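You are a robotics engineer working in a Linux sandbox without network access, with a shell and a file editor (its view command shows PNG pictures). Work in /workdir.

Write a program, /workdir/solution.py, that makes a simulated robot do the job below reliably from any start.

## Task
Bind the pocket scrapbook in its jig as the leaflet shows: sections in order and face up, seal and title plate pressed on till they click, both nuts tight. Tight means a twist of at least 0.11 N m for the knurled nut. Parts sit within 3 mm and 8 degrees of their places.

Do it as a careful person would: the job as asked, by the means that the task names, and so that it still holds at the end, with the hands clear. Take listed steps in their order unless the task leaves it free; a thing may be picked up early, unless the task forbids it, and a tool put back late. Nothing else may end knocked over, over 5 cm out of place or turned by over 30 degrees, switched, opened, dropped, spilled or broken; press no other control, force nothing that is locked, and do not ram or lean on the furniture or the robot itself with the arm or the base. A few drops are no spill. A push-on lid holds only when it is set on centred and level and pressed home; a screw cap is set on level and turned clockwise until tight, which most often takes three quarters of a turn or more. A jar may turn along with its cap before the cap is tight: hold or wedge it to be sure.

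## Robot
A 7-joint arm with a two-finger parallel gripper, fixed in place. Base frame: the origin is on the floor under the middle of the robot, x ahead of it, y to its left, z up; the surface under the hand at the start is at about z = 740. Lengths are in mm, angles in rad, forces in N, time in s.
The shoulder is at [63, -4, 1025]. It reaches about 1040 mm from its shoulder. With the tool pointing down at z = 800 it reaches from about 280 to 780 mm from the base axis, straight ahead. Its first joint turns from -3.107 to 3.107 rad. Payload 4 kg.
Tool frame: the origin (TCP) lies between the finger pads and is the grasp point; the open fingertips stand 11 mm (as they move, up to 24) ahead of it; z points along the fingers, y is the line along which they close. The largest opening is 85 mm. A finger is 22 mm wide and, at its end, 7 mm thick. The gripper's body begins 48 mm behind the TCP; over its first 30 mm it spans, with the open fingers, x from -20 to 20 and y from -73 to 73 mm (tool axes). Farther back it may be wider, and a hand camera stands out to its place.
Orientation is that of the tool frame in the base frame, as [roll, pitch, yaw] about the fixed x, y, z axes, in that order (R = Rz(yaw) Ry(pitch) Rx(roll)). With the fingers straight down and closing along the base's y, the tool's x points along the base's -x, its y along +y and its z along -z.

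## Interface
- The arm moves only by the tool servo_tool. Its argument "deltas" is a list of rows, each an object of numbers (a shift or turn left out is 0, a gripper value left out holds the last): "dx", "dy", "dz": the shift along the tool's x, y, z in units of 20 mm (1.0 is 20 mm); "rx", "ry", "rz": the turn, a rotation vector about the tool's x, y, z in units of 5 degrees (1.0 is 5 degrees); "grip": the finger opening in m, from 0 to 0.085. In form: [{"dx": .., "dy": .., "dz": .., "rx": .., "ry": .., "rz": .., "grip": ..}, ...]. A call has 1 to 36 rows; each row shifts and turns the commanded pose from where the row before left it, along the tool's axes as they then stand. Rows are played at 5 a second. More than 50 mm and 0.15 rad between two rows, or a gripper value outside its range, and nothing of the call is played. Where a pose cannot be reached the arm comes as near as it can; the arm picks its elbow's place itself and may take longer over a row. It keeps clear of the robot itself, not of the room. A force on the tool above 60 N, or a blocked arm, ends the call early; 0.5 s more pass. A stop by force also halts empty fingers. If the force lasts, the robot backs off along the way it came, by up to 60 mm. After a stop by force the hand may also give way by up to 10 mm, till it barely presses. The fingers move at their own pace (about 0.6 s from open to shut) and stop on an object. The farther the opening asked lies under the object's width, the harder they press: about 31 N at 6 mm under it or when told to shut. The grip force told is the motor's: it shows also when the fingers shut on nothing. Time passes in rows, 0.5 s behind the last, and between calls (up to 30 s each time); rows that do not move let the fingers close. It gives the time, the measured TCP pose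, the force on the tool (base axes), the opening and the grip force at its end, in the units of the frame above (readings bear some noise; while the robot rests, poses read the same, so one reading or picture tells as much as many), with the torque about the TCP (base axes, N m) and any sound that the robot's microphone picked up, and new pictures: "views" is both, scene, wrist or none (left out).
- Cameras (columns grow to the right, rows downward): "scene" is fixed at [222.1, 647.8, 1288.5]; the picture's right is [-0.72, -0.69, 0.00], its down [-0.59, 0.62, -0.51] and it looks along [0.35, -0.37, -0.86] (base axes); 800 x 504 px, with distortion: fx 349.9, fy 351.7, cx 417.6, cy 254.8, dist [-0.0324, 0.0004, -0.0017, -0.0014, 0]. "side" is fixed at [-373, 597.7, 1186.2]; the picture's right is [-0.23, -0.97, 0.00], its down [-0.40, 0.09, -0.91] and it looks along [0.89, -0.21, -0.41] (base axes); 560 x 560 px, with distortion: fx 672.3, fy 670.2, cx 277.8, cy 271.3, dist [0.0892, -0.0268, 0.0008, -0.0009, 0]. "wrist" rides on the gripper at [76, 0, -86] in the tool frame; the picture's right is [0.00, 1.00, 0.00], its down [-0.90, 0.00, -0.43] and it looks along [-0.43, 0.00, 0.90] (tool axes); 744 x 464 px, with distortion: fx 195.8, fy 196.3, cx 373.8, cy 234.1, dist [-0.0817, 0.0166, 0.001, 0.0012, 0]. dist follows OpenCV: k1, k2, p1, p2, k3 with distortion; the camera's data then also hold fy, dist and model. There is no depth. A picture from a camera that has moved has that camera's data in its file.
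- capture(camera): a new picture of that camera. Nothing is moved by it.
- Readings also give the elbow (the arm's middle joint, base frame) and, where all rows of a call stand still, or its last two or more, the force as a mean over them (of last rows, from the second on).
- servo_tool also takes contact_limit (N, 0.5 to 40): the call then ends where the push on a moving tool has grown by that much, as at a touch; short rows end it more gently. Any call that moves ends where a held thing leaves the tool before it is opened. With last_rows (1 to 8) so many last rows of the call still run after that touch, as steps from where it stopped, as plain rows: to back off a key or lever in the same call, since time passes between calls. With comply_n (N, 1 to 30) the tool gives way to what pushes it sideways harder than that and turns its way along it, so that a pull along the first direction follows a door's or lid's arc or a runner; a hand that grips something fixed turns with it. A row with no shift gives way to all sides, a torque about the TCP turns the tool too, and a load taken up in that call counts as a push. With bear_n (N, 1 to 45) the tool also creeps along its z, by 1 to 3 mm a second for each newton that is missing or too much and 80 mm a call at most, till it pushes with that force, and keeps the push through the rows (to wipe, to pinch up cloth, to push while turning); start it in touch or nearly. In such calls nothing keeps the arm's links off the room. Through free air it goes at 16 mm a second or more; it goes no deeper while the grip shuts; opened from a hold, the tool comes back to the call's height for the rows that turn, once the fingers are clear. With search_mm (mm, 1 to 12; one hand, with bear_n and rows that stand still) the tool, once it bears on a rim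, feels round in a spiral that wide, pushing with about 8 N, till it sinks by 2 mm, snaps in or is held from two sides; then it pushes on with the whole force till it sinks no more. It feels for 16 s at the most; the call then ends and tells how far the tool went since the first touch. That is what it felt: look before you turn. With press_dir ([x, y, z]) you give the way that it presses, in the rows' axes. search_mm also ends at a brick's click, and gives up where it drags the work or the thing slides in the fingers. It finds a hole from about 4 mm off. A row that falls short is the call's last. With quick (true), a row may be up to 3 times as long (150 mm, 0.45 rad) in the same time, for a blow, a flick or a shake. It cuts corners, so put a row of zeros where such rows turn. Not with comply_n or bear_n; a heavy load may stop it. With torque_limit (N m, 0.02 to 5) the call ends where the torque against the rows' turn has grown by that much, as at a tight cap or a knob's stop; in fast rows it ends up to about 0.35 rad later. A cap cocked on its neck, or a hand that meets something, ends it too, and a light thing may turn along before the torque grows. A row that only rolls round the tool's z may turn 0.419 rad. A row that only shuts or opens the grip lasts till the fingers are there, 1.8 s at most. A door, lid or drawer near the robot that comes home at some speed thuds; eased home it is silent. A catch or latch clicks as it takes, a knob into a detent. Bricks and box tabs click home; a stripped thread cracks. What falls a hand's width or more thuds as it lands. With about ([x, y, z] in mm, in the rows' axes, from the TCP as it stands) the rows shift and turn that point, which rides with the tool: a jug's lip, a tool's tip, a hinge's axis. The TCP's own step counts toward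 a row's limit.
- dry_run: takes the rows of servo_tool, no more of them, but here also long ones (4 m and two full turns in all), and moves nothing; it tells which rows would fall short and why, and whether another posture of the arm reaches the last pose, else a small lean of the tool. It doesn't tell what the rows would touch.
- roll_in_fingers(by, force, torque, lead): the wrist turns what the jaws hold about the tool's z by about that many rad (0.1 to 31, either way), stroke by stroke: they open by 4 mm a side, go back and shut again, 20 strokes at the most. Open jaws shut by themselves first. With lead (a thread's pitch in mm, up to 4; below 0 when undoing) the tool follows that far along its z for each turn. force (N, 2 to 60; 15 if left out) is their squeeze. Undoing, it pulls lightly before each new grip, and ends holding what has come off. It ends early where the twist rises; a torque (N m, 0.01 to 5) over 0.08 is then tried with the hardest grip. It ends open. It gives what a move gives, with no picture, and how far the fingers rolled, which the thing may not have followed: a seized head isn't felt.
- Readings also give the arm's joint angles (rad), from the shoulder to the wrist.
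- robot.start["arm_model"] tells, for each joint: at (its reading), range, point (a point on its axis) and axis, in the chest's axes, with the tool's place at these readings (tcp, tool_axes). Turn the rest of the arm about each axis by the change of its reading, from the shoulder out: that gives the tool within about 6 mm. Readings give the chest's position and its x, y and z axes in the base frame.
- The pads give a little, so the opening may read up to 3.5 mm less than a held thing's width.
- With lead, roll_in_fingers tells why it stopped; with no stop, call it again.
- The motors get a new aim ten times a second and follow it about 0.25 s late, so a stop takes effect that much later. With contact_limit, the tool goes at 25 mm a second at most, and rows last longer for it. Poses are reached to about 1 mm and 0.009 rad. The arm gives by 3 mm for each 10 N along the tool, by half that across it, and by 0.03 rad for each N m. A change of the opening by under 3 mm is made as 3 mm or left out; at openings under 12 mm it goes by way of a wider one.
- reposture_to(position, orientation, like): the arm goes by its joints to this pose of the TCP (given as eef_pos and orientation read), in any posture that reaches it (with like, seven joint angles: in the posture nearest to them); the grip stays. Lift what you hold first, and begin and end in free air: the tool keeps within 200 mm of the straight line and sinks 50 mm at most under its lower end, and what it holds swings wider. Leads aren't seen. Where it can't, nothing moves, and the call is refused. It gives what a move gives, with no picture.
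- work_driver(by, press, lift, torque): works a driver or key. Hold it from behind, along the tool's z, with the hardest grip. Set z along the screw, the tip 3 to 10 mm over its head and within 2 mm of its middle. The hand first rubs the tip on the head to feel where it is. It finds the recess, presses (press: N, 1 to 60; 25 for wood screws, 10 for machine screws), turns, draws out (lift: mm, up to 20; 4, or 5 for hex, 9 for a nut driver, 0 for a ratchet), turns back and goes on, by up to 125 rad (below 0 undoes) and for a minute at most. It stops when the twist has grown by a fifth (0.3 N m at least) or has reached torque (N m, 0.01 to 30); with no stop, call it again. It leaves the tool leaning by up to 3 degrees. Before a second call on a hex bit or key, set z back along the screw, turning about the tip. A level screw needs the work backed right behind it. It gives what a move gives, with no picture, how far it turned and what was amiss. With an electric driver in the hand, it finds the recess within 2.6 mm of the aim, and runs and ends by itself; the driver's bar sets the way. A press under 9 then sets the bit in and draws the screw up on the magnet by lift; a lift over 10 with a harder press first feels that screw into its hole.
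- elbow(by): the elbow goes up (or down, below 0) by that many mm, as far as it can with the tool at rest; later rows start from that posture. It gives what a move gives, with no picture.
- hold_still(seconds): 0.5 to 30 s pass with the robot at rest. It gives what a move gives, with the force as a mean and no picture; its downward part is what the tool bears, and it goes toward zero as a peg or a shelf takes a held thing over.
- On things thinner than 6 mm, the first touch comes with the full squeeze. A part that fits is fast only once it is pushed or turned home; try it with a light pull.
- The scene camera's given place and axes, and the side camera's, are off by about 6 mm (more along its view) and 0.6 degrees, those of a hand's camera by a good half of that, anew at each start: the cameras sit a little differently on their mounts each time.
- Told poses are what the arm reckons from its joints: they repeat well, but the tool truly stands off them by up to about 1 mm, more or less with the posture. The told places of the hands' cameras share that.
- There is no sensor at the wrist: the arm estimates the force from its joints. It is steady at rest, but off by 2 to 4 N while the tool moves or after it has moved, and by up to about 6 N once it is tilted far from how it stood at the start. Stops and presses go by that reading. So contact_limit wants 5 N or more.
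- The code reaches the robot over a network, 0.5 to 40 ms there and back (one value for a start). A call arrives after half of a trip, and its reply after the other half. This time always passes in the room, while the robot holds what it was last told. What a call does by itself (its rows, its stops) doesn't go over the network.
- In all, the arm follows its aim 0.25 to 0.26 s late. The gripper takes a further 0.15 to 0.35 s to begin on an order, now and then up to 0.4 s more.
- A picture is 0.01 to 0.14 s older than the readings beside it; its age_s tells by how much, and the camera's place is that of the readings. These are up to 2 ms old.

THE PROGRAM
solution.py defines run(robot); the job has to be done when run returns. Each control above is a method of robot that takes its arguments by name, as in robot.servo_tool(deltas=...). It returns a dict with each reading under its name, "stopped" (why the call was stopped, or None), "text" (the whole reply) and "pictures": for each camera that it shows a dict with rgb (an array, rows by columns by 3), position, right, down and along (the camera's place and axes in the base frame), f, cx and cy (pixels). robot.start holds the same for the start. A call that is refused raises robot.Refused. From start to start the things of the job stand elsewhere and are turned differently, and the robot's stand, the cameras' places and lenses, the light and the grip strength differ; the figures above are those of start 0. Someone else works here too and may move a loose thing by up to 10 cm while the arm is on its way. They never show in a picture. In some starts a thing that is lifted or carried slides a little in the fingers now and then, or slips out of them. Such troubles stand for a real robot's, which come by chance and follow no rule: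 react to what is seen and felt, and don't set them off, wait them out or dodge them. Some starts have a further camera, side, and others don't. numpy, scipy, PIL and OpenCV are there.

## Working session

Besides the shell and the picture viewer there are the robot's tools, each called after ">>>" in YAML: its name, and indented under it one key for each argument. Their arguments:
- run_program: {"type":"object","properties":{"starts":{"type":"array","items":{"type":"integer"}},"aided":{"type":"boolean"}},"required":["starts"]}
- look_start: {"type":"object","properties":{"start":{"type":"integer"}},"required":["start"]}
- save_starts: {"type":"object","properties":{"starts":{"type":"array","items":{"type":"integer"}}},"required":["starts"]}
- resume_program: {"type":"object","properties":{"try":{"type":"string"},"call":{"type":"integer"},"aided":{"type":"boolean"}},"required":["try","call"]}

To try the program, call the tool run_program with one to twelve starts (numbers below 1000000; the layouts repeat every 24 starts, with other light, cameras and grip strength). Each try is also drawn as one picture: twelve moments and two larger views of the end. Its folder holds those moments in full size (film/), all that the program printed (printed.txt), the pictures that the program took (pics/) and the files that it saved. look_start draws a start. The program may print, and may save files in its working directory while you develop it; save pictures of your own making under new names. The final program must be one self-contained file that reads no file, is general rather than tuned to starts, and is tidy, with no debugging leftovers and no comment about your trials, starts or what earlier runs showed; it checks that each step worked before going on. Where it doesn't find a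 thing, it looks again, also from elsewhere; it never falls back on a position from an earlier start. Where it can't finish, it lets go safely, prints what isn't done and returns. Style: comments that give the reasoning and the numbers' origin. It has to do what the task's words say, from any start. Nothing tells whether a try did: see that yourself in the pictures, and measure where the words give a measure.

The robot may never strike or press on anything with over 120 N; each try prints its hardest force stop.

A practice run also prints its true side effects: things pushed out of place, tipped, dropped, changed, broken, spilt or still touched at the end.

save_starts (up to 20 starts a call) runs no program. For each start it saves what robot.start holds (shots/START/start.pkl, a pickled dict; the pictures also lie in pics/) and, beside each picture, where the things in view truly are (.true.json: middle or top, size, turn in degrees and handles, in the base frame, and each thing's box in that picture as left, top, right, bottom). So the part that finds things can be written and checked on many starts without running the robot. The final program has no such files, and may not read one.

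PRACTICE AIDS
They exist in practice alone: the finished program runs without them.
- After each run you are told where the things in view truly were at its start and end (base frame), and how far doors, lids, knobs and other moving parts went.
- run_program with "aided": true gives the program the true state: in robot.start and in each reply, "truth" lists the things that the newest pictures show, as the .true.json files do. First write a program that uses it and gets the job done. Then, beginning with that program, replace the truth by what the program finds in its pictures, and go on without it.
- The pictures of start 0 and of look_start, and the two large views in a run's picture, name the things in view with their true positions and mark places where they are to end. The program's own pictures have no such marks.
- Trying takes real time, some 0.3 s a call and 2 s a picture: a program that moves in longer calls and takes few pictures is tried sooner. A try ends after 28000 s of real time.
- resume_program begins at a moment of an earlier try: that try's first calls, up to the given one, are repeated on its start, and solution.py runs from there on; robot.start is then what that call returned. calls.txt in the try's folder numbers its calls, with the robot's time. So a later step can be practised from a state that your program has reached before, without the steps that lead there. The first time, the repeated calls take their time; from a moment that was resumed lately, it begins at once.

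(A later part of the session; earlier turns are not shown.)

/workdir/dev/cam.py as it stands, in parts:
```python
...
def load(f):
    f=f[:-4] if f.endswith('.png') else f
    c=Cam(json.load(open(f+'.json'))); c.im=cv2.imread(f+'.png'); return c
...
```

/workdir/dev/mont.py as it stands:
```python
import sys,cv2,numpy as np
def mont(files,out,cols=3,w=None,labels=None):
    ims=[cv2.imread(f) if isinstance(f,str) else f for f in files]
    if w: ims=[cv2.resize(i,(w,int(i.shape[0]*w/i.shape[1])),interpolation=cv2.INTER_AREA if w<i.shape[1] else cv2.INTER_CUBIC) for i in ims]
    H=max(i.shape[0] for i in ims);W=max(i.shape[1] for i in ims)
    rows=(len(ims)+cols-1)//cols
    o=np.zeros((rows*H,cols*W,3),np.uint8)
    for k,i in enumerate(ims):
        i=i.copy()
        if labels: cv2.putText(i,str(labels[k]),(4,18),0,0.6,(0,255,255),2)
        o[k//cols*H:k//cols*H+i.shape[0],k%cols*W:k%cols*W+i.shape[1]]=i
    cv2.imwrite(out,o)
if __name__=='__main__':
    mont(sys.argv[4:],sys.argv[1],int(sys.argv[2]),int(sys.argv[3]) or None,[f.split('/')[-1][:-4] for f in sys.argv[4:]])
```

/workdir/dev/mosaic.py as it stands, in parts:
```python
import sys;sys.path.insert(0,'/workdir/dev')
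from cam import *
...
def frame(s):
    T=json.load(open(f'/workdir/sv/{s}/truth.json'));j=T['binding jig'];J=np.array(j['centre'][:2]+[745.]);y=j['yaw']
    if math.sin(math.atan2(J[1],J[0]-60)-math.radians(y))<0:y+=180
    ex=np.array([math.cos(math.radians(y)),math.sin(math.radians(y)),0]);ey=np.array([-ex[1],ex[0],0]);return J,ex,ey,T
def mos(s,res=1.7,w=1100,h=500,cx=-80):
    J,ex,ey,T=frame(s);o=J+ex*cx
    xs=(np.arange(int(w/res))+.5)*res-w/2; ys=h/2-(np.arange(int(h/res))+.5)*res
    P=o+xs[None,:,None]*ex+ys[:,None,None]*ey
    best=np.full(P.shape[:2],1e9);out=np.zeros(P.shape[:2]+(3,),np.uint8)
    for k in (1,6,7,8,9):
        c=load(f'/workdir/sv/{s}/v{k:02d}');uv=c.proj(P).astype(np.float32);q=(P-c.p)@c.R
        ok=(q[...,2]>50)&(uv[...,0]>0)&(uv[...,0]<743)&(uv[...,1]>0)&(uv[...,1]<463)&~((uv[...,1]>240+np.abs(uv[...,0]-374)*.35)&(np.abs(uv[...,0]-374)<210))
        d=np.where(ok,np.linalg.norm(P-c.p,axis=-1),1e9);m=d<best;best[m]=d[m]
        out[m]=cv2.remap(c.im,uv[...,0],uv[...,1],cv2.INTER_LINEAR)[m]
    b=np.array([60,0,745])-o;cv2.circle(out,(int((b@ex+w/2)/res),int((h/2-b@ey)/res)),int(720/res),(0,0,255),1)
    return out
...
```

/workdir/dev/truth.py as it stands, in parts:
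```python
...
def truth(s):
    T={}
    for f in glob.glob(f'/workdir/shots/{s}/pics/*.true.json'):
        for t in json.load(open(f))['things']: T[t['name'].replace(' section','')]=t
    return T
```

View /workdir/view/a.png

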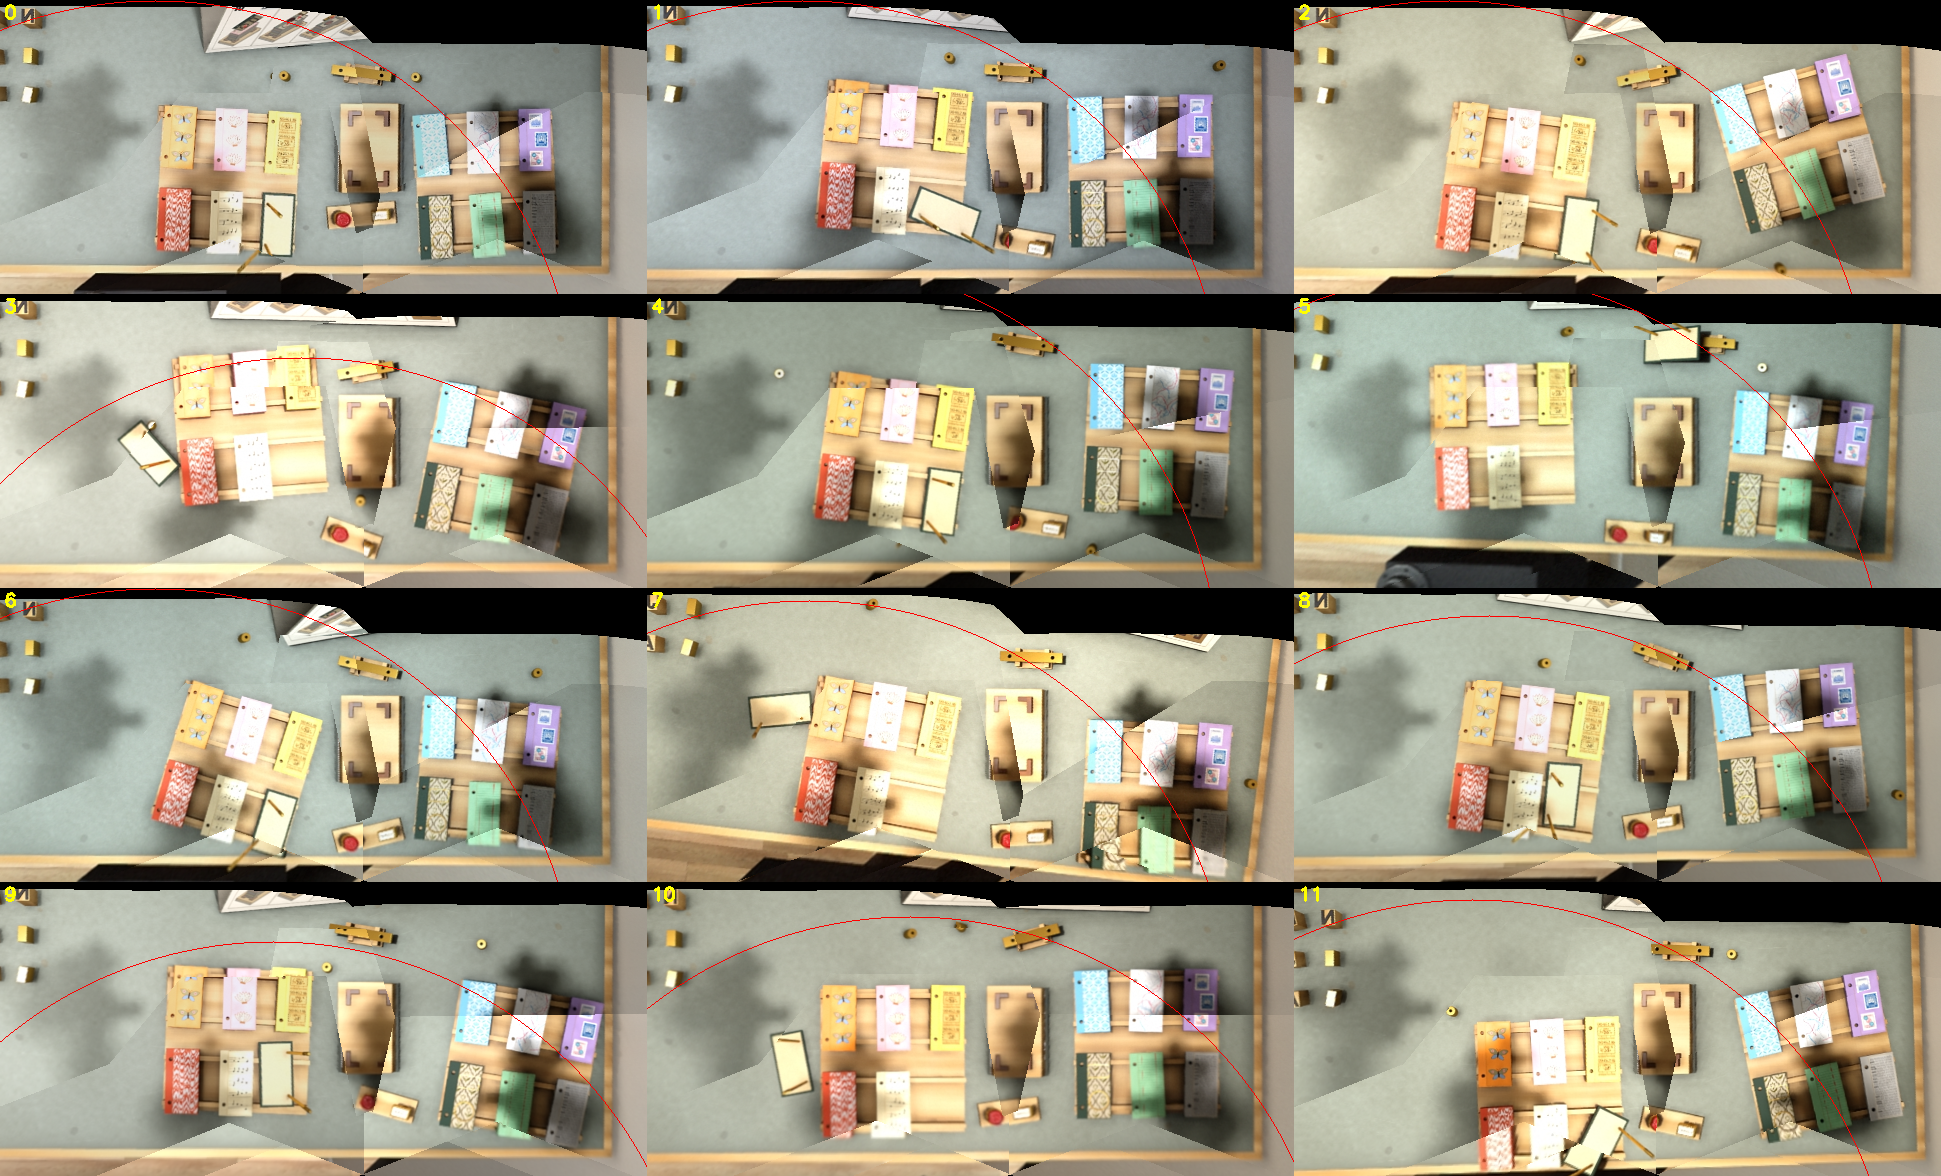

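View /workdir/view/b.png

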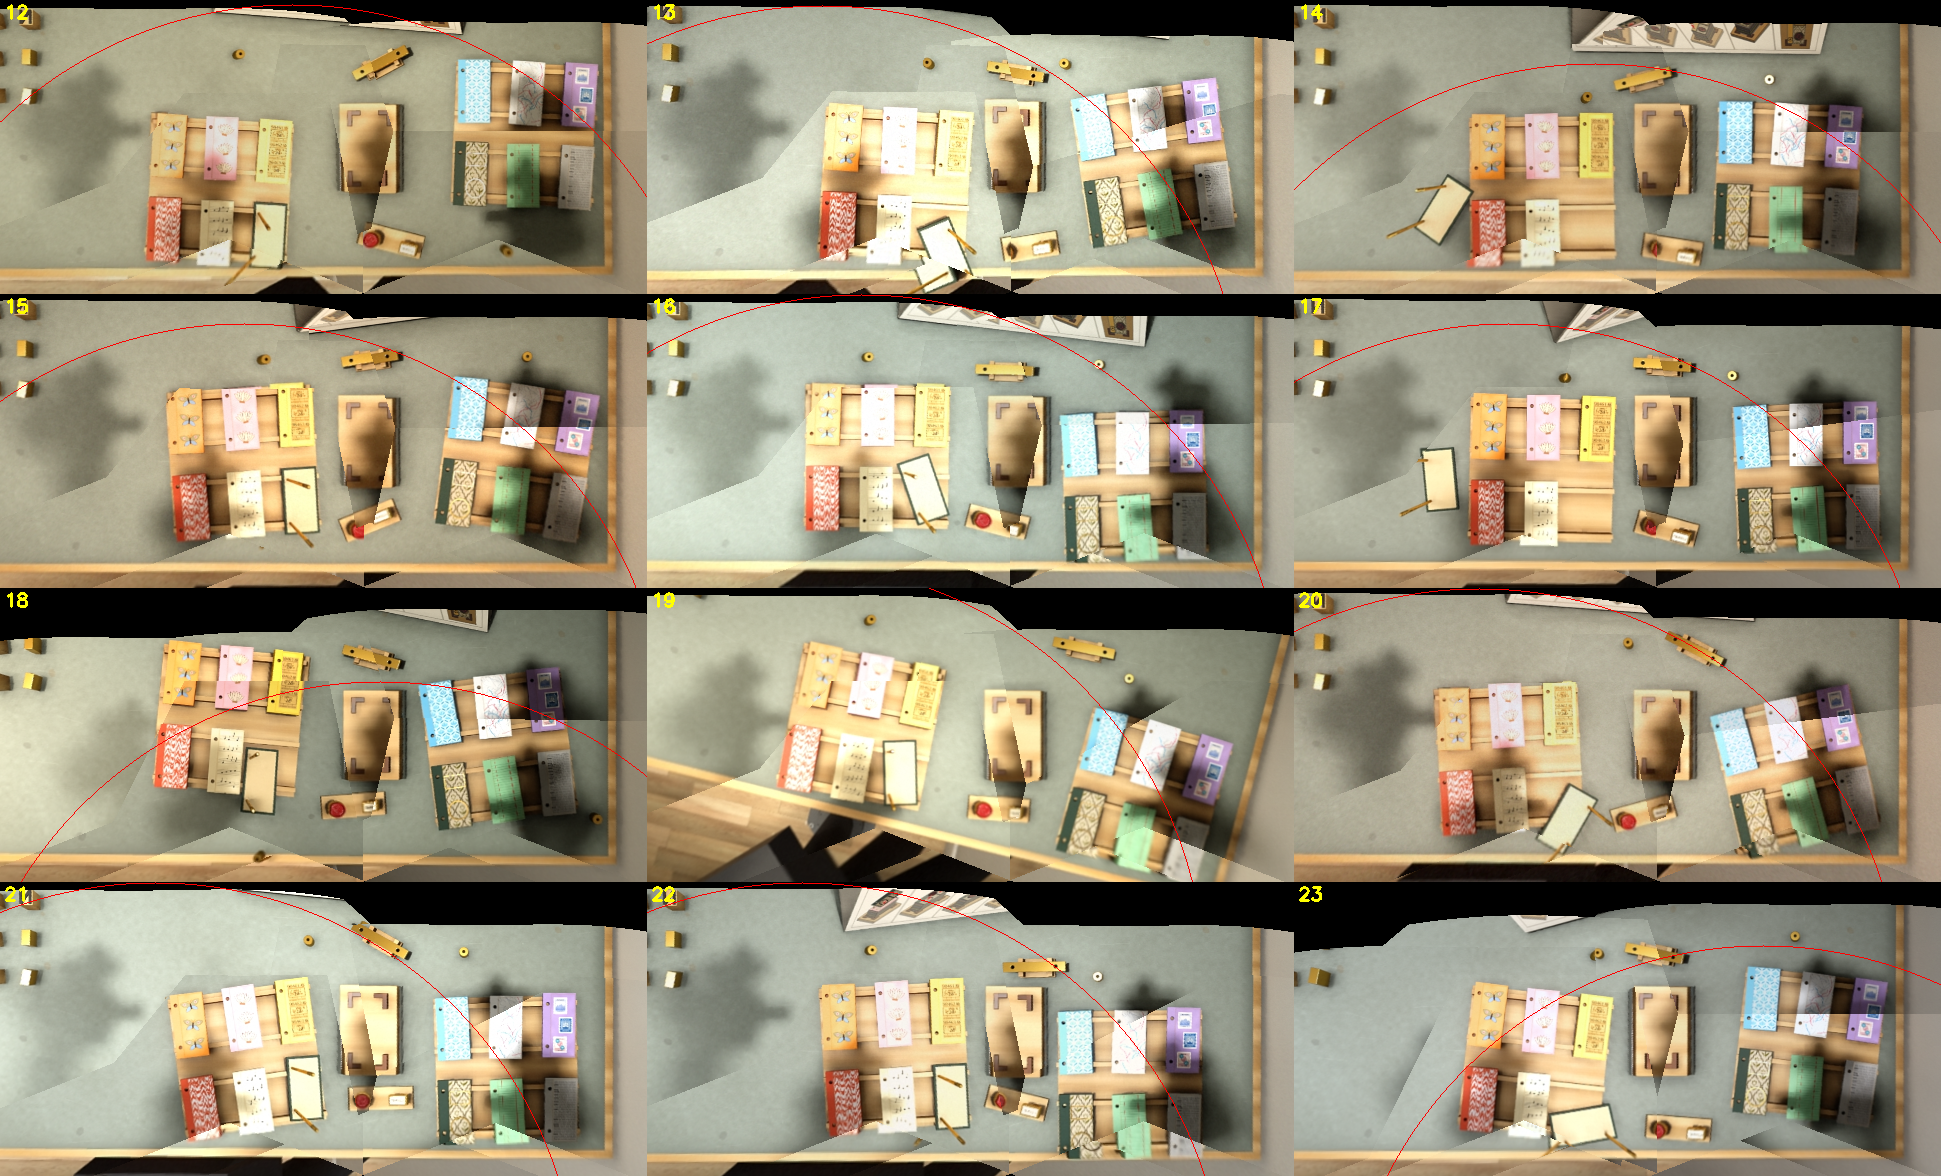

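```bash
cd /workdir
mkdir -p src; cat > src/10_camera.py <<'E'
# ---------------------------------------------------------------- geometry

UP = np.array([0.0, 0.0, 1.0])


def heading(angle):
    """Level unit vector at this angle from the base's x."""
    return np.array([math.cos(angle), math.sin(angle), 0.0])


def bearing(vector):
    return math.atan2(vector[1], vector[0])


def wrap(angle):
    return (angle + math.pi) % (2 * math.pi) - math.pi


def turn(rotation_vector):
    return cv2.Rodrigues(np.asarray(rotation_vector, float))[0]


def turn_vector(matrix):
    return Rotation.from_matrix(matrix).as_rotvec()


def unit(vectors):
    return vectors / (np.linalg.norm(vectors, axis=-1, keepdims=True) + 1e-12)


def at_height(point, z):
    return np.array([point[0], point[1], z], float)


def level_gap(a, b):
    return math.hypot(a[0] - b[0], a[1] - b[1])


class Pose:
    """A frame: origin p (mm) and axes R (columns). pose(points) gives its points in the parent frame."""

    def __init__(self, p, R=np.eye(3)):
        self.p, self.R = np.array(p, float), np.array(R, float)

    @staticmethod
    def level(p, yaw):
        return Pose(p, turn(UP * yaw))

    def __call__(self, points):
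        return np.asarray(points, float) @ self.R.T + self.p

    def __matmul__(self, other):
        return Pose(self(other.p), self.R @ other.R)

    def local(self, points):
        return (np.asarray(points, float) - self.p) @ self.R

    def inverse(self):
        return Pose(-self.p @ self.R, self.R.T)

    def shifted(self, by):
        return Pose(self.p + by, self.R)

    def nudged(self, six):
        """Shifted by six[:3] and turned about its own origin by six[3:], both in the parent's axes."""
        return Pose(self.p + six[:3], turn(six[3:]) @ self.R)

    def spun(self, angle):
        return Pose(self.p, self.R @ turn(UP * angle))

    @property
    def yaw(self):
        return bearing(self.R[:, 0])

    @property
    def tilt(self):
        return math.acos(min(1.0, abs(self.R[2, 2])))


# ---------------------------------------------------------------- pictures

def fingertip(opening):
    """How far the fingertips stand ahead of the TCP; felt by touching the table at these openings."""
    return float(np.interp(opening, [0, 16, 28, 40, 54, 66, 85], [24.0, 24.3, 23.9, 22.8, 20.6, 17.4, 11.0]))


def box_corners(xs, ys, zs):
    return np.array([(x, y, z) for x in xs for y in ys for z in zs], float)


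def hand_hulls(opening):
    """Convex pieces that cover the gripper, in the tool frame: body, then pad and links of each finger."""
    tip, half = fingertip(opening), opening / 2
    hulls = [np.vstack([box_corners((-20, 20), (-35, 35), (-48,)), box_corners((-38, 38), (-45, 45), (-75, -100))])]
    for side in (-1, 1):
        knuckle = box_corners((-14, 14), (side * half, side * (half + 15)), (tip - 36,))
        hulls.append(np.vstack([box_corners((-11, 11), (side * half, side * (half + 7.5)), (tip,)), knuckle]))
        hulls.append(np.vstack([knuckle, box_corners((-20, 20), (side * (half + 2), side * (half + 22)), (tip - 48,)),
                                box_corners((-20, 20), (side * 8, side * (64 + half / 4)), (-62, -90))]))
    return hulls


class View:
    """One picture and its camera. mount is the found error of the hand camera's told pose, in its own axes."""

    def __init__(self, picture, mount=np.zeros(6), tool=None, opening=0.0):
        self.rgb = np.asarray(picture["rgb"], np.float32)
        u, _, vt = np.linalg.svd(np.array([picture["right"], picture["down"], picture["along"]], float).T)
        self.told = Pose(picture["position"], u @ vt)
        self.focal = np.array([picture["f"], picture.get("fy", picture["f"])], float)
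        self.middle = np.array([picture["cx"], picture["cy"]], float)
        self.dist = np.array(picture.get("dist", np.zeros(5)), float)
        self.tool, self.opening = tool, opening
        self.remount(mount)
        self.clear = np.ones(self.rgb.shape[:2], np.uint8)
        if tool is not None:
            for hull in hand_hulls(opening):
                self.blank(tool(hull))

    def remount(self, mount):
        self.camera = self.told @ Pose(mount[:3], turn(mount[3:]))

    def project(self, points):
        local = self.camera.local(points)
        depth = np.maximum(local[..., 2], 1.0)
        x, y = local[..., 0] / depth, local[..., 1] / depth
        r2 = np.minimum(x * x + y * y, 9.0)  # the lens polynomial means nothing far outside the picture
        k1, k2, p1, p2, k3 = self.dist
        gain = 1 + r2 * (k1 + r2 * (k2 + r2 * k3))
        bent = np.stack([x * gain + 2 * p1 * x * y + p2 * (r2 + 2 * x * x),
                         y * gain + p1 * (r2 + 2 * y * y) + 2 * p2 * x * y], -1)
        return np.where(local[..., 2:] > 1.0, bent * self.focal + self.middle, -1e4)

    def blank(self, hull, margin=3):
        """Leaves out the part of the picture that a convex body covers."""
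        # Points between the corners follow the bent outline that the wide lens gives a straight edge.
        dense = np.vstack([hull * share + hull[:, None] * (1 - share) for share in (0.25, 0.5)]).reshape(-1, 3)
        pixels = self.project(dense[self.camera.local(dense)[:, 2] > 5])
        if len(pixels) > 2:
            outline = cv2.convexHull(np.clip(pixels, -3000, 3000).round().astype(np.int32))
            cv2.fillConvexPoly(self.clear, outline, 0)
            cv2.polylines(self.clear, [outline], True, 0, 2 * margin)

    def sample(self, pixels):
        """Colours at these pixels, and whether each lies in the picture and clear of the hand."""
        grid = pixels.reshape(pixels.shape[0], -1, 2).astype(np.float32)
        colours = cv2.remap(self.rgb, grid, None, cv2.INTER_CUBIC, borderMode=cv2.BORDER_REPLICATE)
        seen = cv2.remap(self.clear, grid, None, cv2.INTER_NEAREST) > 0
        return colours.reshape(pixels.shape[:-1] + (3,)), seen.reshape(pixels.shape[:-1])

    def sees(self, points):
        return self.sample(self.project(np.atleast_2d(points)))[1]

    def plan(self, pose, half, step):
        """The picture redrawn on a plane: rows run along the pose's y, columns along its x."""
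        xs, ys = (np.arange(-round(h / step), round(h / step) + 1) * step for h in half)
        points = pose(np.stack(np.broadcast_arrays(xs[None, :], ys[:, None], 0.0), -1))
        return self.sample(self.project(points)) + (points,)


# ---------------------------------------------------------------- fitting outlines to pictures

SAMPLES = 6  # per piece of an outline; their mean profile evens out grain and printed patterns


class Outline:
    """Short pieces of a thing's edges in its own frame.

    points, out (away from the thing) and along are pieces x SAMPLES x 3. sign is +1 where the outside is the
    brighter side, -1 where it is the darker, 0 where that isn't known.
    """

    def __init__(self, points, out, along, sign=0, weight=1.0):
        self.points = np.asarray(points, float)
        self.out, self.along = (np.broadcast_to(v, self.points.shape) for v in (out, along))
        self.sign, self.weight = (np.broadcast_to(v, len(self.points)).astype(float) for v in (sign, weight))

    def __add__(self, other):
        return Outline(*(np.concatenate([getattr(self, name), getattr(other, name)])
                         for name in ("points", "out", "along", "sign", "weight")))

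    def only(self, keep):
        return Outline(self.points[keep], self.out[keep], self.along[keep], self.sign[keep], self.weight[keep])

    def facing(self, eye):
        """Tangent of the angle under which the wall below each piece is seen; below 0 the wall is hidden."""
        sight = eye - self.points.mean(1)
        return (sight * self.out.mean(1)).sum(1) / np.maximum(sight[:, 2], 1.0)

    def upper_rim(self, eye):
        """A wall in view adds its foot as a second edge close by, so its rim is trusted less."""
        return Outline(self.points, self.out, self.along, self.sign,
                       self.weight * np.where(self.facing(eye) > 0.03, 0.3, 1.0))

    def silhouette(self, eye, height):
        """The outer edge of a body of one colour: the foot of walls in view, the rim of the others."""
        drop = np.where(self.facing(eye) > 0, height, 0.0)[:, None, None] * UP
        return Outline(self.points - drop, self.out, self.along, self.sign, self.weight)


def spread(pieces):
    return ((np.arange(pieces * SAMPLES) + 0.5) / (pieces * SAMPLES)).reshape(pieces, SAMPLES, 1)


def line(start, end, out, piece=10.0, **kind):
    start, end = np.asarray(start, float), np.asarray(end, float)
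    pieces = max(1, round(np.linalg.norm(end - start) / piece))
    return Outline(start + spread(pieces) * (end - start), out, unit(end - start), **kind)


def polygon(corners, z=0.0, trim=1.5, piece=10.0, **kind):
    """Sides of a polygon, each cut short by trim at its corners, which blur rounds off."""
    corners = np.array([at_height(c, z) for c in corners])
    following = np.roll(corners, -1, 0)
    sense = np.sign(np.cross(corners, following)[:, 2].sum())
    sides = [line(a + unit(b - a) * trim, b - unit(b - a) * trim, sense * np.cross(unit(b - a), UP), piece, **kind)
             for a, b in zip(corners, following)]
    return sum(sides[1:], sides[0])


def rectangle(half, **kind):
    x, y = half
    return polygon([(x, -y), (x, y), (-x, y), (-x, -y)], **kind)


def circle(centre, radius, pieces=8, **kind):
    angles = spread(pieces)[..., 0] * 2 * math.pi
    out = np.stack([np.cos(angles), np.sin(angles), 0 * angles], -1)
    return Outline(np.asarray(centre, float) + radius * out, out, np.cross(UP, out), **kind)


def rod(eye, foot, low, high, radius, **kind):
    """The two silhouette lines of an upright rod."""
    foot = np.asarray(foot, float)
    sight = at_height(eye - foot, 0.0)
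    side = unit(np.cross(UP, sight))
    left, right = (line(foot + s * radius * side + low * UP, foot + s * radius * side + high * UP, s * side, **kind)
                   for s in (-1, 1))
    return left + right


class Edges:
    """Where a picture shows the pieces of an outline, looked for within reach pixels of a supposed pose."""

    def __init__(self, view, outline, pose, reach):
        world = pose(outline.points)
        pixels = view.project(world)
        along = unit(view.project(world + 0.5 * outline.along @ pose.R.T) - pixels)
        normal = along[..., ::-1] * [1, -1]
        outward = view.project(world + 0.5 * outline.out @ pose.R.T) - pixels
        normal = normal * np.where((normal * outward).sum(-1, keepdims=True) < 0, -1, 1)
        steps = np.arange(-reach - 1.0, reach + 1.01, 0.25)
        colours, seen = view.sample(pixels[:, :, None] + normal[:, :, None] * steps[:, None])
        profile = colours.mean(1)
        # The step over 1.5 pixels, relative to the brightness there, so that shade and full light count alike.
        step = (profile[:, 6:] - profile[:, :-6]) / (profile.mean((1, 2)) + 40)[:, None, None]
        strength = np.sqrt((step ** 2).mean(-1))
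        strength[step.mean(-1) * outline.sign[:, None] < 0] = 0
        offsets, inner = steps[4:-4], strength[:, 1:-1]
        peak = (inner >= strength[:, :-2]) & (inner > strength[:, 2:])
        best = (peak * inner * np.exp(-(offsets / reach) ** 2)).argmax(1)
        rows = np.arange(len(best))
        before, top, after = (strength[rows, best + k] for k in range(3))
        offset = offsets[best] + 0.125 * (before - after) / np.minimum(before - 2 * top + after, -1e-6)
        visible = seen[:, :, len(steps) // 2 - 4:len(steps) // 2 + 5].all((1, 2)) & seen[rows, :, best + 4].all(1)
        found = visible & peak[rows, best] & (top > 0.025)
        self.view, self.outline, self.found, self.visible = view, outline, found, visible
        self.points, self.normal = outline.points[found], normal[found]
        self.target = (pixels * normal).sum(-1).mean(1)[found] + offset[found]
        self.weight = (outline.weight * np.minimum(top / 0.12, 1.0))[found]

    def errors(self, pose):
        return (self.view.project(pose(self.points)) * self.normal).sum(-1).mean(1) - self.target


EDGE_NOISE = 0.35  # pixels; the scatter of a piece about a good fit


class Fit:
    """The pose of a thing from its outline in one or more views.

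    shape(eye) gives the outline as seen from eye (in the thing's frame). The guess holds the result with the
    spreads in sigma (mm, rad; base axes). Where mount is given, the hand camera's mount is refined too.
    support is the share of the pieces in sight that lie on an edge; shown is the share in sight.
    """

    def __init__(self, views, shape, guess, sigma, reaches=(5, 3, 2, 1.5), mount=None):
        sigma = np.array(sigma if mount is None else (*sigma, *MOUNT_SIGMA), float)
        state = np.zeros(6) if mount is None else np.r_[np.zeros(6), mount]

        def pose_at(values):
            if mount is not None:
                for view in views:
                    view.remount(values[6:])
            return guess.nudged(values[:6])

        def errors_at(values):
            pose = pose_at(values)
            return np.concatenate([e.errors(pose) for e in edges])

        probe = np.tile([1e-2] * 3 + [1e-4] * 3, len(state) // 6)
        for reach in reaches:
            pose = pose_at(state)
            edges = [Edges(view, shape(pose.local(view.camera.p)), pose, reach) for view in views]
            weight = np.concatenate([e.weight for e in edges])
            errors = errors_at(state)
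            slopes = np.stack([errors_at(state + d) - errors for d in np.diag(probe)], 1) / probe
            change = np.zeros(len(state))
            for width in np.geomspace(reach, max(reach / 4, 0.5), 6):  # stray edges lose their say step by step
                trust = weight / (1 + ((errors + slopes @ change) / width) ** 2) ** 2 / EDGE_NOISE ** 2
                normal = slopes.T @ (slopes * trust[:, None]) + np.diag(sigma ** -2)
                change = -np.linalg.solve(normal, slopes.T @ (trust * errors) + state / sigma ** 2)
            state = state + change
        self.pose, self.mount, self.edges = pose_at(state), state[6:], edges
        self.spread = np.sqrt(np.diag(np.linalg.inv(normal)))
        in_sight = sum((e.outline.weight * e.visible).sum() for e in edges)
        self.support = (weight * np.exp(-(errors_at(state) / 0.9) ** 2)).sum() / max(in_sight, 1e-6)
        self.shown = in_sight / sum(e.outline.weight.sum() for e in edges)


# The hand camera is told to be off by about 3.5 mm (more along its view) and 0.35 degrees.
MOUNT_SIGMA = (5.0, 5.0, 10.0, 0.01, 0.01, 0.01)
E
cat > src/00_head.py <<'E'
"""Binds the pocket scrapbook."""
import math

import cv2
import numpy as np
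from scipy.optimize import linear_sum_assignment
from scipy.spatial.transform import Rotation


E
cat > dev/lib.py <<'E'
import glob,json,sys,os,time
sys.path.insert(0,'/workdir/dev')
from mont import mont
for _f in sorted(glob.glob('/workdir/src/*.py')): exec(compile(open(_f).read(),_f,'exec'),globals())
np.set_printoptions(precision=2,suppress=True,linewidth=170)
def lv(f,mount=np.zeros(6)):
    d=json.load(open(f+'.json')); d['rgb']=cv2.imread(f+'.png')[...,::-1]
    tool=Pose(d['eef'],Rotation.from_euler('xyz',d['ori']).as_matrix()) if 'eef' in d else None
    v=View(d,np.array(d['mount']) if mount is None else mount,tool,d.get('opening',0)); v.d=d; return v
def sv(s,k,mount=np.zeros(6)): return lv(f'/workdir/sv/{s}/v{k:02d}',mount)
def tr(s): return {k.replace(' section',''):v for k,v in json.load(open(f'/workdir/sv/{s}/truth.json')).items()}
def tpose(t,z=None): return Pose.level(t['centre'][:2]+[t['foot_top_z'][1] if z is None else z],math.radians(t['yaw']))
def draw(view,shape,pose,S=3,pad=15,size=None,edges=True):
    o=shape(pose.local(view.camera.p)); uv=view.project(pose(o.points)); f=uv.reshape(-1,2)
    H,W=view.rgb.shape[:2]
    lo=np.clip(f.min(0)-pad,0,[W-20,H-20]).astype(int); hi=np.clip(f.max(0)+pad,lo+20,[W,H]).astype(int)
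    if size: S=min(size[0]/(hi-lo)[0],size[1]/(hi-lo)[1])
    im=cv2.resize(view.rgb[lo[1]:hi[1],lo[0]:hi[0],::-1].clip(0,255).astype(np.uint8),None,fx=S,fy=S,interpolation=cv2.INTER_CUBIC)
    if not edges: return im
    e=Edges(view,o,pose,1.5); err=np.full(len(uv),9.); err[e.found]=e.errors(pose)
    for p,er,vis in zip(uv,err,e.visible):
        for q in p[1::3]: cv2.circle(im,tuple((((q-lo+.5)*S-.5)*16).round().astype(int)),14,(255,128,0) if not vis else (0,255,0) if abs(er)<.7 else (0,0,255),-1,cv2.LINE_AA,4)
    return im
E
cat > dev/t1.py <<'E'
from lib import *
from scipy.optimize import least_squares
def jigshape(d):
    ix,iy,ox,oy,ax,ay,h=d
    b=[polygon([(sx*x,sy*y) for x,y in ((ix,iy),(ax,iy),(ax,oy),(ox,oy),(ox,ay),(ix,ay))],z=h,sign=1) for sx in(-1,1) for sy in(-1,1)]
    b=sum(b[1:],b[0]); r=rectangle((50,75),piece=15)
    return lambda eye: b.silhouette(eye,h)+r.upper_rim(eye)
d0=np.array([28.6,54.6,36.6,62.6,14.6,36.6,6.])
ims=[];D=[]
for s in range(24):
    V=[sv(s,k) for k in (1,2,3,4,5)]; T=tr(s); g=tpose(T['binding jig'],757)
    t=time.time()
    F=Fit(V,jigshape(d0),g,(10,10,.1,.002,.002,.1),(12,8,5,3,2,1.5),np.zeros(6))
    def res(d):
        o=[]
        for v,e in zip(V,F.edges):
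            P=jigshape(d)(F.pose.local(v.camera.p)).points
            if len(P)!=len(e.found): return np.ones(n)*9
            o.append(((v.project(F.pose(P[e.found]))*e.normal).sum(-1).mean(1)-e.target)*np.sqrt(e.weight))
        return np.concatenate(o)
    n=len(res(d0)); r=least_squares(res,d0,loss='cauchy',f_scale=.4); D.append(r.x)
    print(s,F.mount[:3],np.degrees(F.mount[3:]),F.pose.p-g.p,round(math.degrees(F.pose.yaw-g.yaw),2),round(F.support,2),r.x-d0,round(time.time()-t,1))
    if s<2: ims+=[draw(V[2],jigshape(d0),F.pose,size=(600,450))]
print(np.median(D,0))
for k in (10,11,14,15):
    v=sv(1,k,F.mount*0);im=v.rgb[...,::-1].astype(np.uint8).copy();im[v.clear==0,2]=150;ims.append(cv2.resize(im,(600,374)))
mont(ims,'/workdir/view/a.png',3)
E
cd dev; python3 t1.py
```

```text
0 [ 0.08  1.57 -9.98] [-0.    0.33 -0.07] [ 0.41  0.82 -0.  ] -0.19 0.89 [ 0.12  0.15 -0.01  0.11  0.18  0.09 -0.46] 0.6
1 [-0.58  1.13  2.36] [ 0.24  0.25 -0.09] [ 0.06 -1.34 -0.  ] 0.1 0.84 [ 0.04  0.23  0.05  0.13  0.22  0.03 -0.61] 0.7
2 [-1.01  1.33 -2.  ] [ 0.03 -0.53  0.05] [ 0.29 -1.93 -0.  ] -0.28 0.87 [ 0.02  0.13 -0.05  0.07  0.1   0.13 -0.47] 1.4
3 [ 1.16 -3.21  3.3 ] [-0.39 -0.09  0.3 ] [-0.72 -0.07  0.  ] -0.08 0.86 [ 0.04  0.09 -0.17 -0.04  0.08  0.09 -0.46] 1.7
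4 [-1.53  1.56  0.19] [ 0.27  0.25 -0.07] [-0.19  1.02 -0.  ] 0.12 0.84 [0. 0. 0. 0. 0. 0. 0.] 0.2
5 [ 0.02  3.09 -9.01] [0.01 0.32 0.35] [ 1.07 -0.88 -0.  ] -0.05 0.81 [0. 0. 0. 0. 0. 0. 0.] 0.2
6 [  2.27  -0.07 -12.66] [ 0.23 -0.16  0.  ] [ 1.37 -0.83 -0.  ] -0.04 0.87 [0. 0. 0. 0. 0. 0. 0.] 0.2
7 [ 1.91 -0.31  0.22] [-0.32  0.24 -0.26] [ 0.94 -0.42  0.  ] -0.01 0.85 [ 0.04  0.13  0.03  0.11  0.14  0.13 -0.86] 1.5
8 [ 1.68 -0.43  1.23] [0.33 0.05 0.04] [0.55 0.01 0.  ] -0.52 0.83 [ 0.11  0.12 -0.09  0.07  0.2   0.07 -0.54] 0.7
9 [0.45 1.23 1.18] [-0.3   0.5   0.03] [-0.45 -1.09 -0.  ] -0.09 0.86 [-0.02  0.14 -0.12  0.07  0.14  0.12 -0.8 ] 0.8
10 [-1.77 -3.54 -1.13] [-0.07  0.07  0.45] [-0.67 -0.27  0.  ] -0.18 0.82 [-0.22  0.13  0.01  0.25  0.15  0.13 -1.69] 0.9
11 [ 0.07 -1.32 -1.22] [-0.37  0.06 -0.38] [-0.37  0.02 -0.  ] 0.65 0.84 [ 0.1   0.16 -0.03  0.04  0.27  0.02 -0.42] 0.7
12 [ 0.5   2.4  -5.69] [ 0.22 -0.01  0.17] [-0.71  0.16 -0.  ] 0.37 0.89 [ 0.01  0.11 -0.04  0.12  0.04  0.11 -0.8 ] 2.0
13 [ 1.44 -0.61  5.48] [-0.06  0.02  0.56] [0.57 0.   0.  ] -0.14 0.88 [ 0.11  0.15 -0.09  0.05  0.21  0.11 -0.38] 0.7
14 [-2.09 -1.07 -0.85] [ 0.29 -0.12  0.3 ] [ 0.57  1.19 -0.  ] -0.17 0.89 [-0.06  0.23 -0.04  0.11  0.08  0.23 -0.73] 1.5
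15 [ 2.23 -4.27  2.21] [-0.58 -0.32  0.11] [-0.7  -0.54  0.  ] 0.04 0.86 [-0.02  0.03  0.    0.19  0.15  0.03 -1.16] 1.5
16 [-1.59  1.05 -1.36] [ 0.19  0.04 -0.2 ] [-0.28  0.29 -0.  ] 0.01 0.85 [ 0.13  0.07 -0.07  0.06  0.14  0.07 -0.63] 8.3
17 [-2.91 -3.24 -1.66] [-0.66  0.33 -0.09] [-0.16  0.08  0.  ] 0.16 0.88 [ 0.    0.17 -0.06  0.06  0.2   0.05 -0.38] 0.6
18 [-2.15  2.02 -3.72] [ 0.16 -0.17 -0.35] [ 0.72 -0.83 -0.  ] 0.16 0.91 [ 0.12  0.31 -0.08  0.03  0.22  0.1  -0.22] 0.6
19 [ 2.47 -1.81 -0.2 ] [-0.53  0.23  0.24] [-0.62 -1.41  0.  ] -0.19 0.82 [-0.04  0.02 -0.21  0.01  0.24  0.02 -0.73] 1.4
20 [ 0.41  0.8  -2.72] [-0.07  0.03 -0.11] [-0.36  0.1  -0.  ] -0.01 0.85 [ 0.18  0.14 -0.11  0.06  0.21  0.14 -0.5 ] 1.4
21 [ 1.29 -1.78 -5.33] [-0.45 -0.3   0.02] [-0.75 -0.02 -0.  ] -0.18 0.89 [ 0.02  0.13 -0.04  0.05  0.19  0.12 -0.56] 0.6
22 [ 0.29 -6.38 -2.82] [-0.51  0.03  0.39] [-0.68  0.32  0.  ] -0.26 0.87 [ 0.15  0.14 -0.07  0.05  0.15  0.12 -0.43] 0.6
23 [ 2.41 -2.17 -6.21] [-0.06  0.13  0.26] [-0.72  1.22  0.  ] -0.31 0.87 [ 0.11  0.17 -0.01  0.11  0.29  0.17 -0.88] 2.0
[28.63 54.73 36.56 62.66 14.75 36.7   5.48]
```

View /workdir/view/a.png

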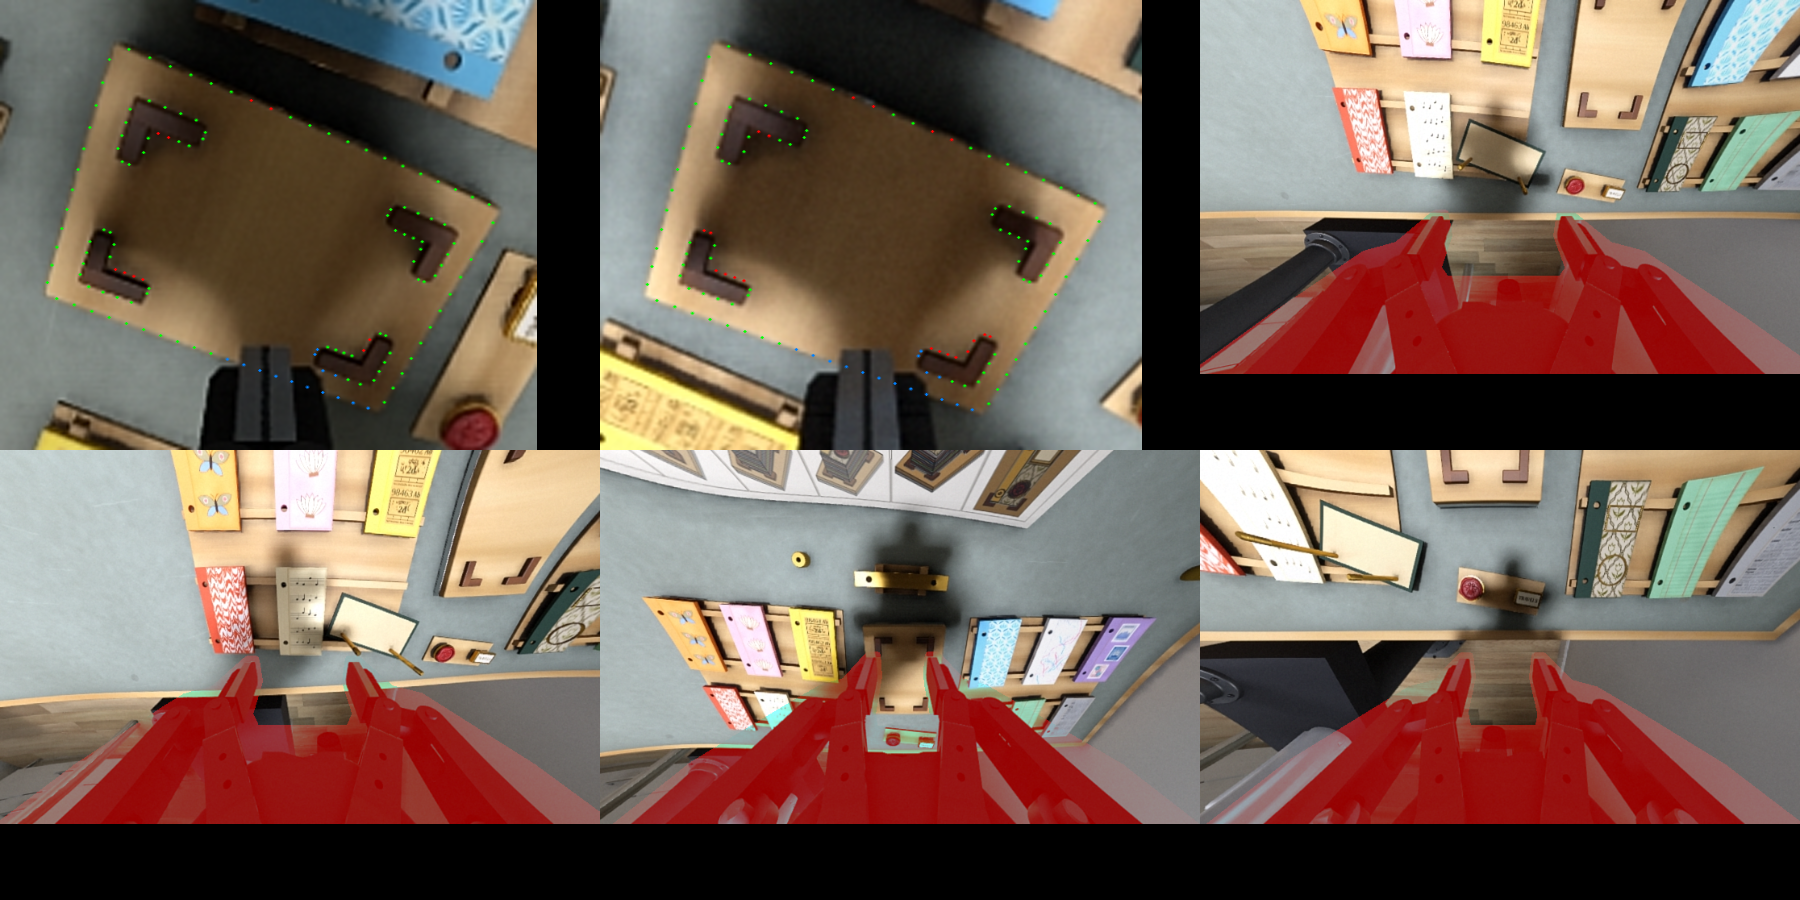

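```bash
cd /workdir
cat > dev/t2.py <<'E'
from lib import *
from scipy.optimize import least_squares
ix,iy,ox,oy,ax,ay,h=28.6,54.7,36.6,62.7,14.7,36.7,5.6
b=[polygon([(sx*x,sy*y) for x,y in ((ix,iy),(ax,iy),(ax,oy),(ox,oy),(ox,ay),(ix,ay))],z=h,sign=1) for sx in(-1,1) for sy in(-1,1)]
b=sum(b[1:],b[0]); r=rectangle((50,75),piece=15)
jig=lambda eye: b.silhouette(eye,h)+r.upper_rim(eye)
M={}
for s in range(24):
    V=[sv(s,k) for k in (1,2,3,4,5)]; g=tpose(tr(s)['binding jig'],757)
    M[s]=Fit(V,jig,g,(10,10,.1,.002,.002,.1),(12,8,5,3,2,1.5),np.zeros(6)).mount.tolist()
json.dump(M,open('mounts.json','w'))
m=np.array(M[0]);F=sorted(glob.glob('/workdir/runs/005_start0/pics/*wrist.png'))[1:]
C=[lv(f[:-4],m) for f in F];T=tr(0)
def ov(v,pose,half,step):
    im=v.plan(pose,half,step)[0][::-1,:,::-1].clip(0,255).astype(np.uint8).copy();H,W=im.shape[:2]
    d=10 if half[0]>30 else 5
    for x in range(-100,101,d):
        cv2.line(im,(int(W/2+x/step),0),(int(W/2+x/step),8 if x else 20),(255,255,0),1);cv2.line(im,(0,int(H/2+x/step)),(8 if x else 20,int(H/2+x/step)),(255,255,0),1)
    return im
def board(half,hx,hy,hr):
    o=rectangle(half);hs=circle((hx,hy,0),hr,4)+circle((hx,-hy,0),hr,4)
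    return lambda eye:o.upper_rim(eye)+hs
def dims(make,d0,V,pose,sig):
    d=np.array(d0,float)
    for it in range(3):
        f=Fit(V,make(d),pose,sig,(4,2,1.5))
        def res(x):
            p=f.pose.nudged(np.r_[x[-4:-1],0,0,x[-1]]);o=[]
            for v,e in zip(V,f.edges):
                P=make(x[:-4])(f.pose.local(v.camera.p)).points
                o.append(((v.project(p(P[e.found]))*e.normal).sum(-1).mean(1)-e.target)*np.sqrt(e.weight))
            return np.r_[np.concatenate(o),x[-2]*.3/sig[2]]
        d=least_squares(res,np.r_[d,0,0,0,0],loss='cauchy',f_scale=.4).x[:-4]
    return d,f
if __name__=='__main__':
  for n,k,half in (('music',11,(27,53)),('blue patterned',12,(27,53)),('front cover',13,(28,54)),('brass spine strip',14,(8,51))):
    D=[];Z=[]
    for s in range(0,24,2):
        v=sv(s,k,np.array(M[s]));p=tpose(tr(s)[n])
        d,f=dims(lambda d:board(half,*d),(-19 if half[0]>10 else 0,35,3),[v],p,(5,5,3,.002,.002,.1));D.append(d);Z.append(f.pose.p[2])
    print(n,np.median(D,0),np.std(D,0),np.median(Z),np.std(Z))
  f=Fit([C[2]],board((28,54),-19,35,3),tpose(T['front cover']),(5,5,3,.002,.002,.1));print(f.pose.p)
  ims=[ov(C[2],f.pose.spun(math.pi/2),(60,40),.2)]
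  f=Fit([C[5]],lambda e:rectangle((25,51),sign=-1),tpose(T['back cover'],755.5),(5,5,3,.002,.002,.1));print(f.pose.p)
  ims.append(ov(C[5],f.pose.spun(math.pi/2),(60,40),.2))
  # post seen from the side
  for k,sy in((12,-1),):
    foot=f.pose([-19,35*sy,0]);e=unit(at_height(C[k].camera.p-foot,0));ims.append(ov(C[k],Pose(foot+UP*35,np.c_[UP,np.cross(e,UP),e]),(36,24),.12))
  ims.append(ov(C[7],tpose(T['title plate'],756),(24,16),.08))
  ims.append(ov(C[6],tpose(T['bee seal medallion'],758),(24,16),.08))
  ims.append(ov(C[11],Pose.level([501,592,749],0),(24,16),.08))
  mont(ims,'/workdir/view/a.png',3)
E
cd dev; python3 t2.py
```

```text
music [-19.03  35.06   2.75] [0.07 0.09 0.15] 755.9455809683187 0.40059114798265455
blue patterned [-19.09  34.99   2.85] [0.09 0.06 0.13] 756.0323612614435 0.292371479469417
front cover [-18.95  35.38   2.82] [0.15 0.25 0.38] 752.2889167186811 1.0405924887600846
brass spine strip [-0.01 35.24  2.96] [0.1  0.16 0.15] 753.4609141755093 0.8208252686362248
[537.   335.63 752.68]
[269.61 340.62 750.22]
```

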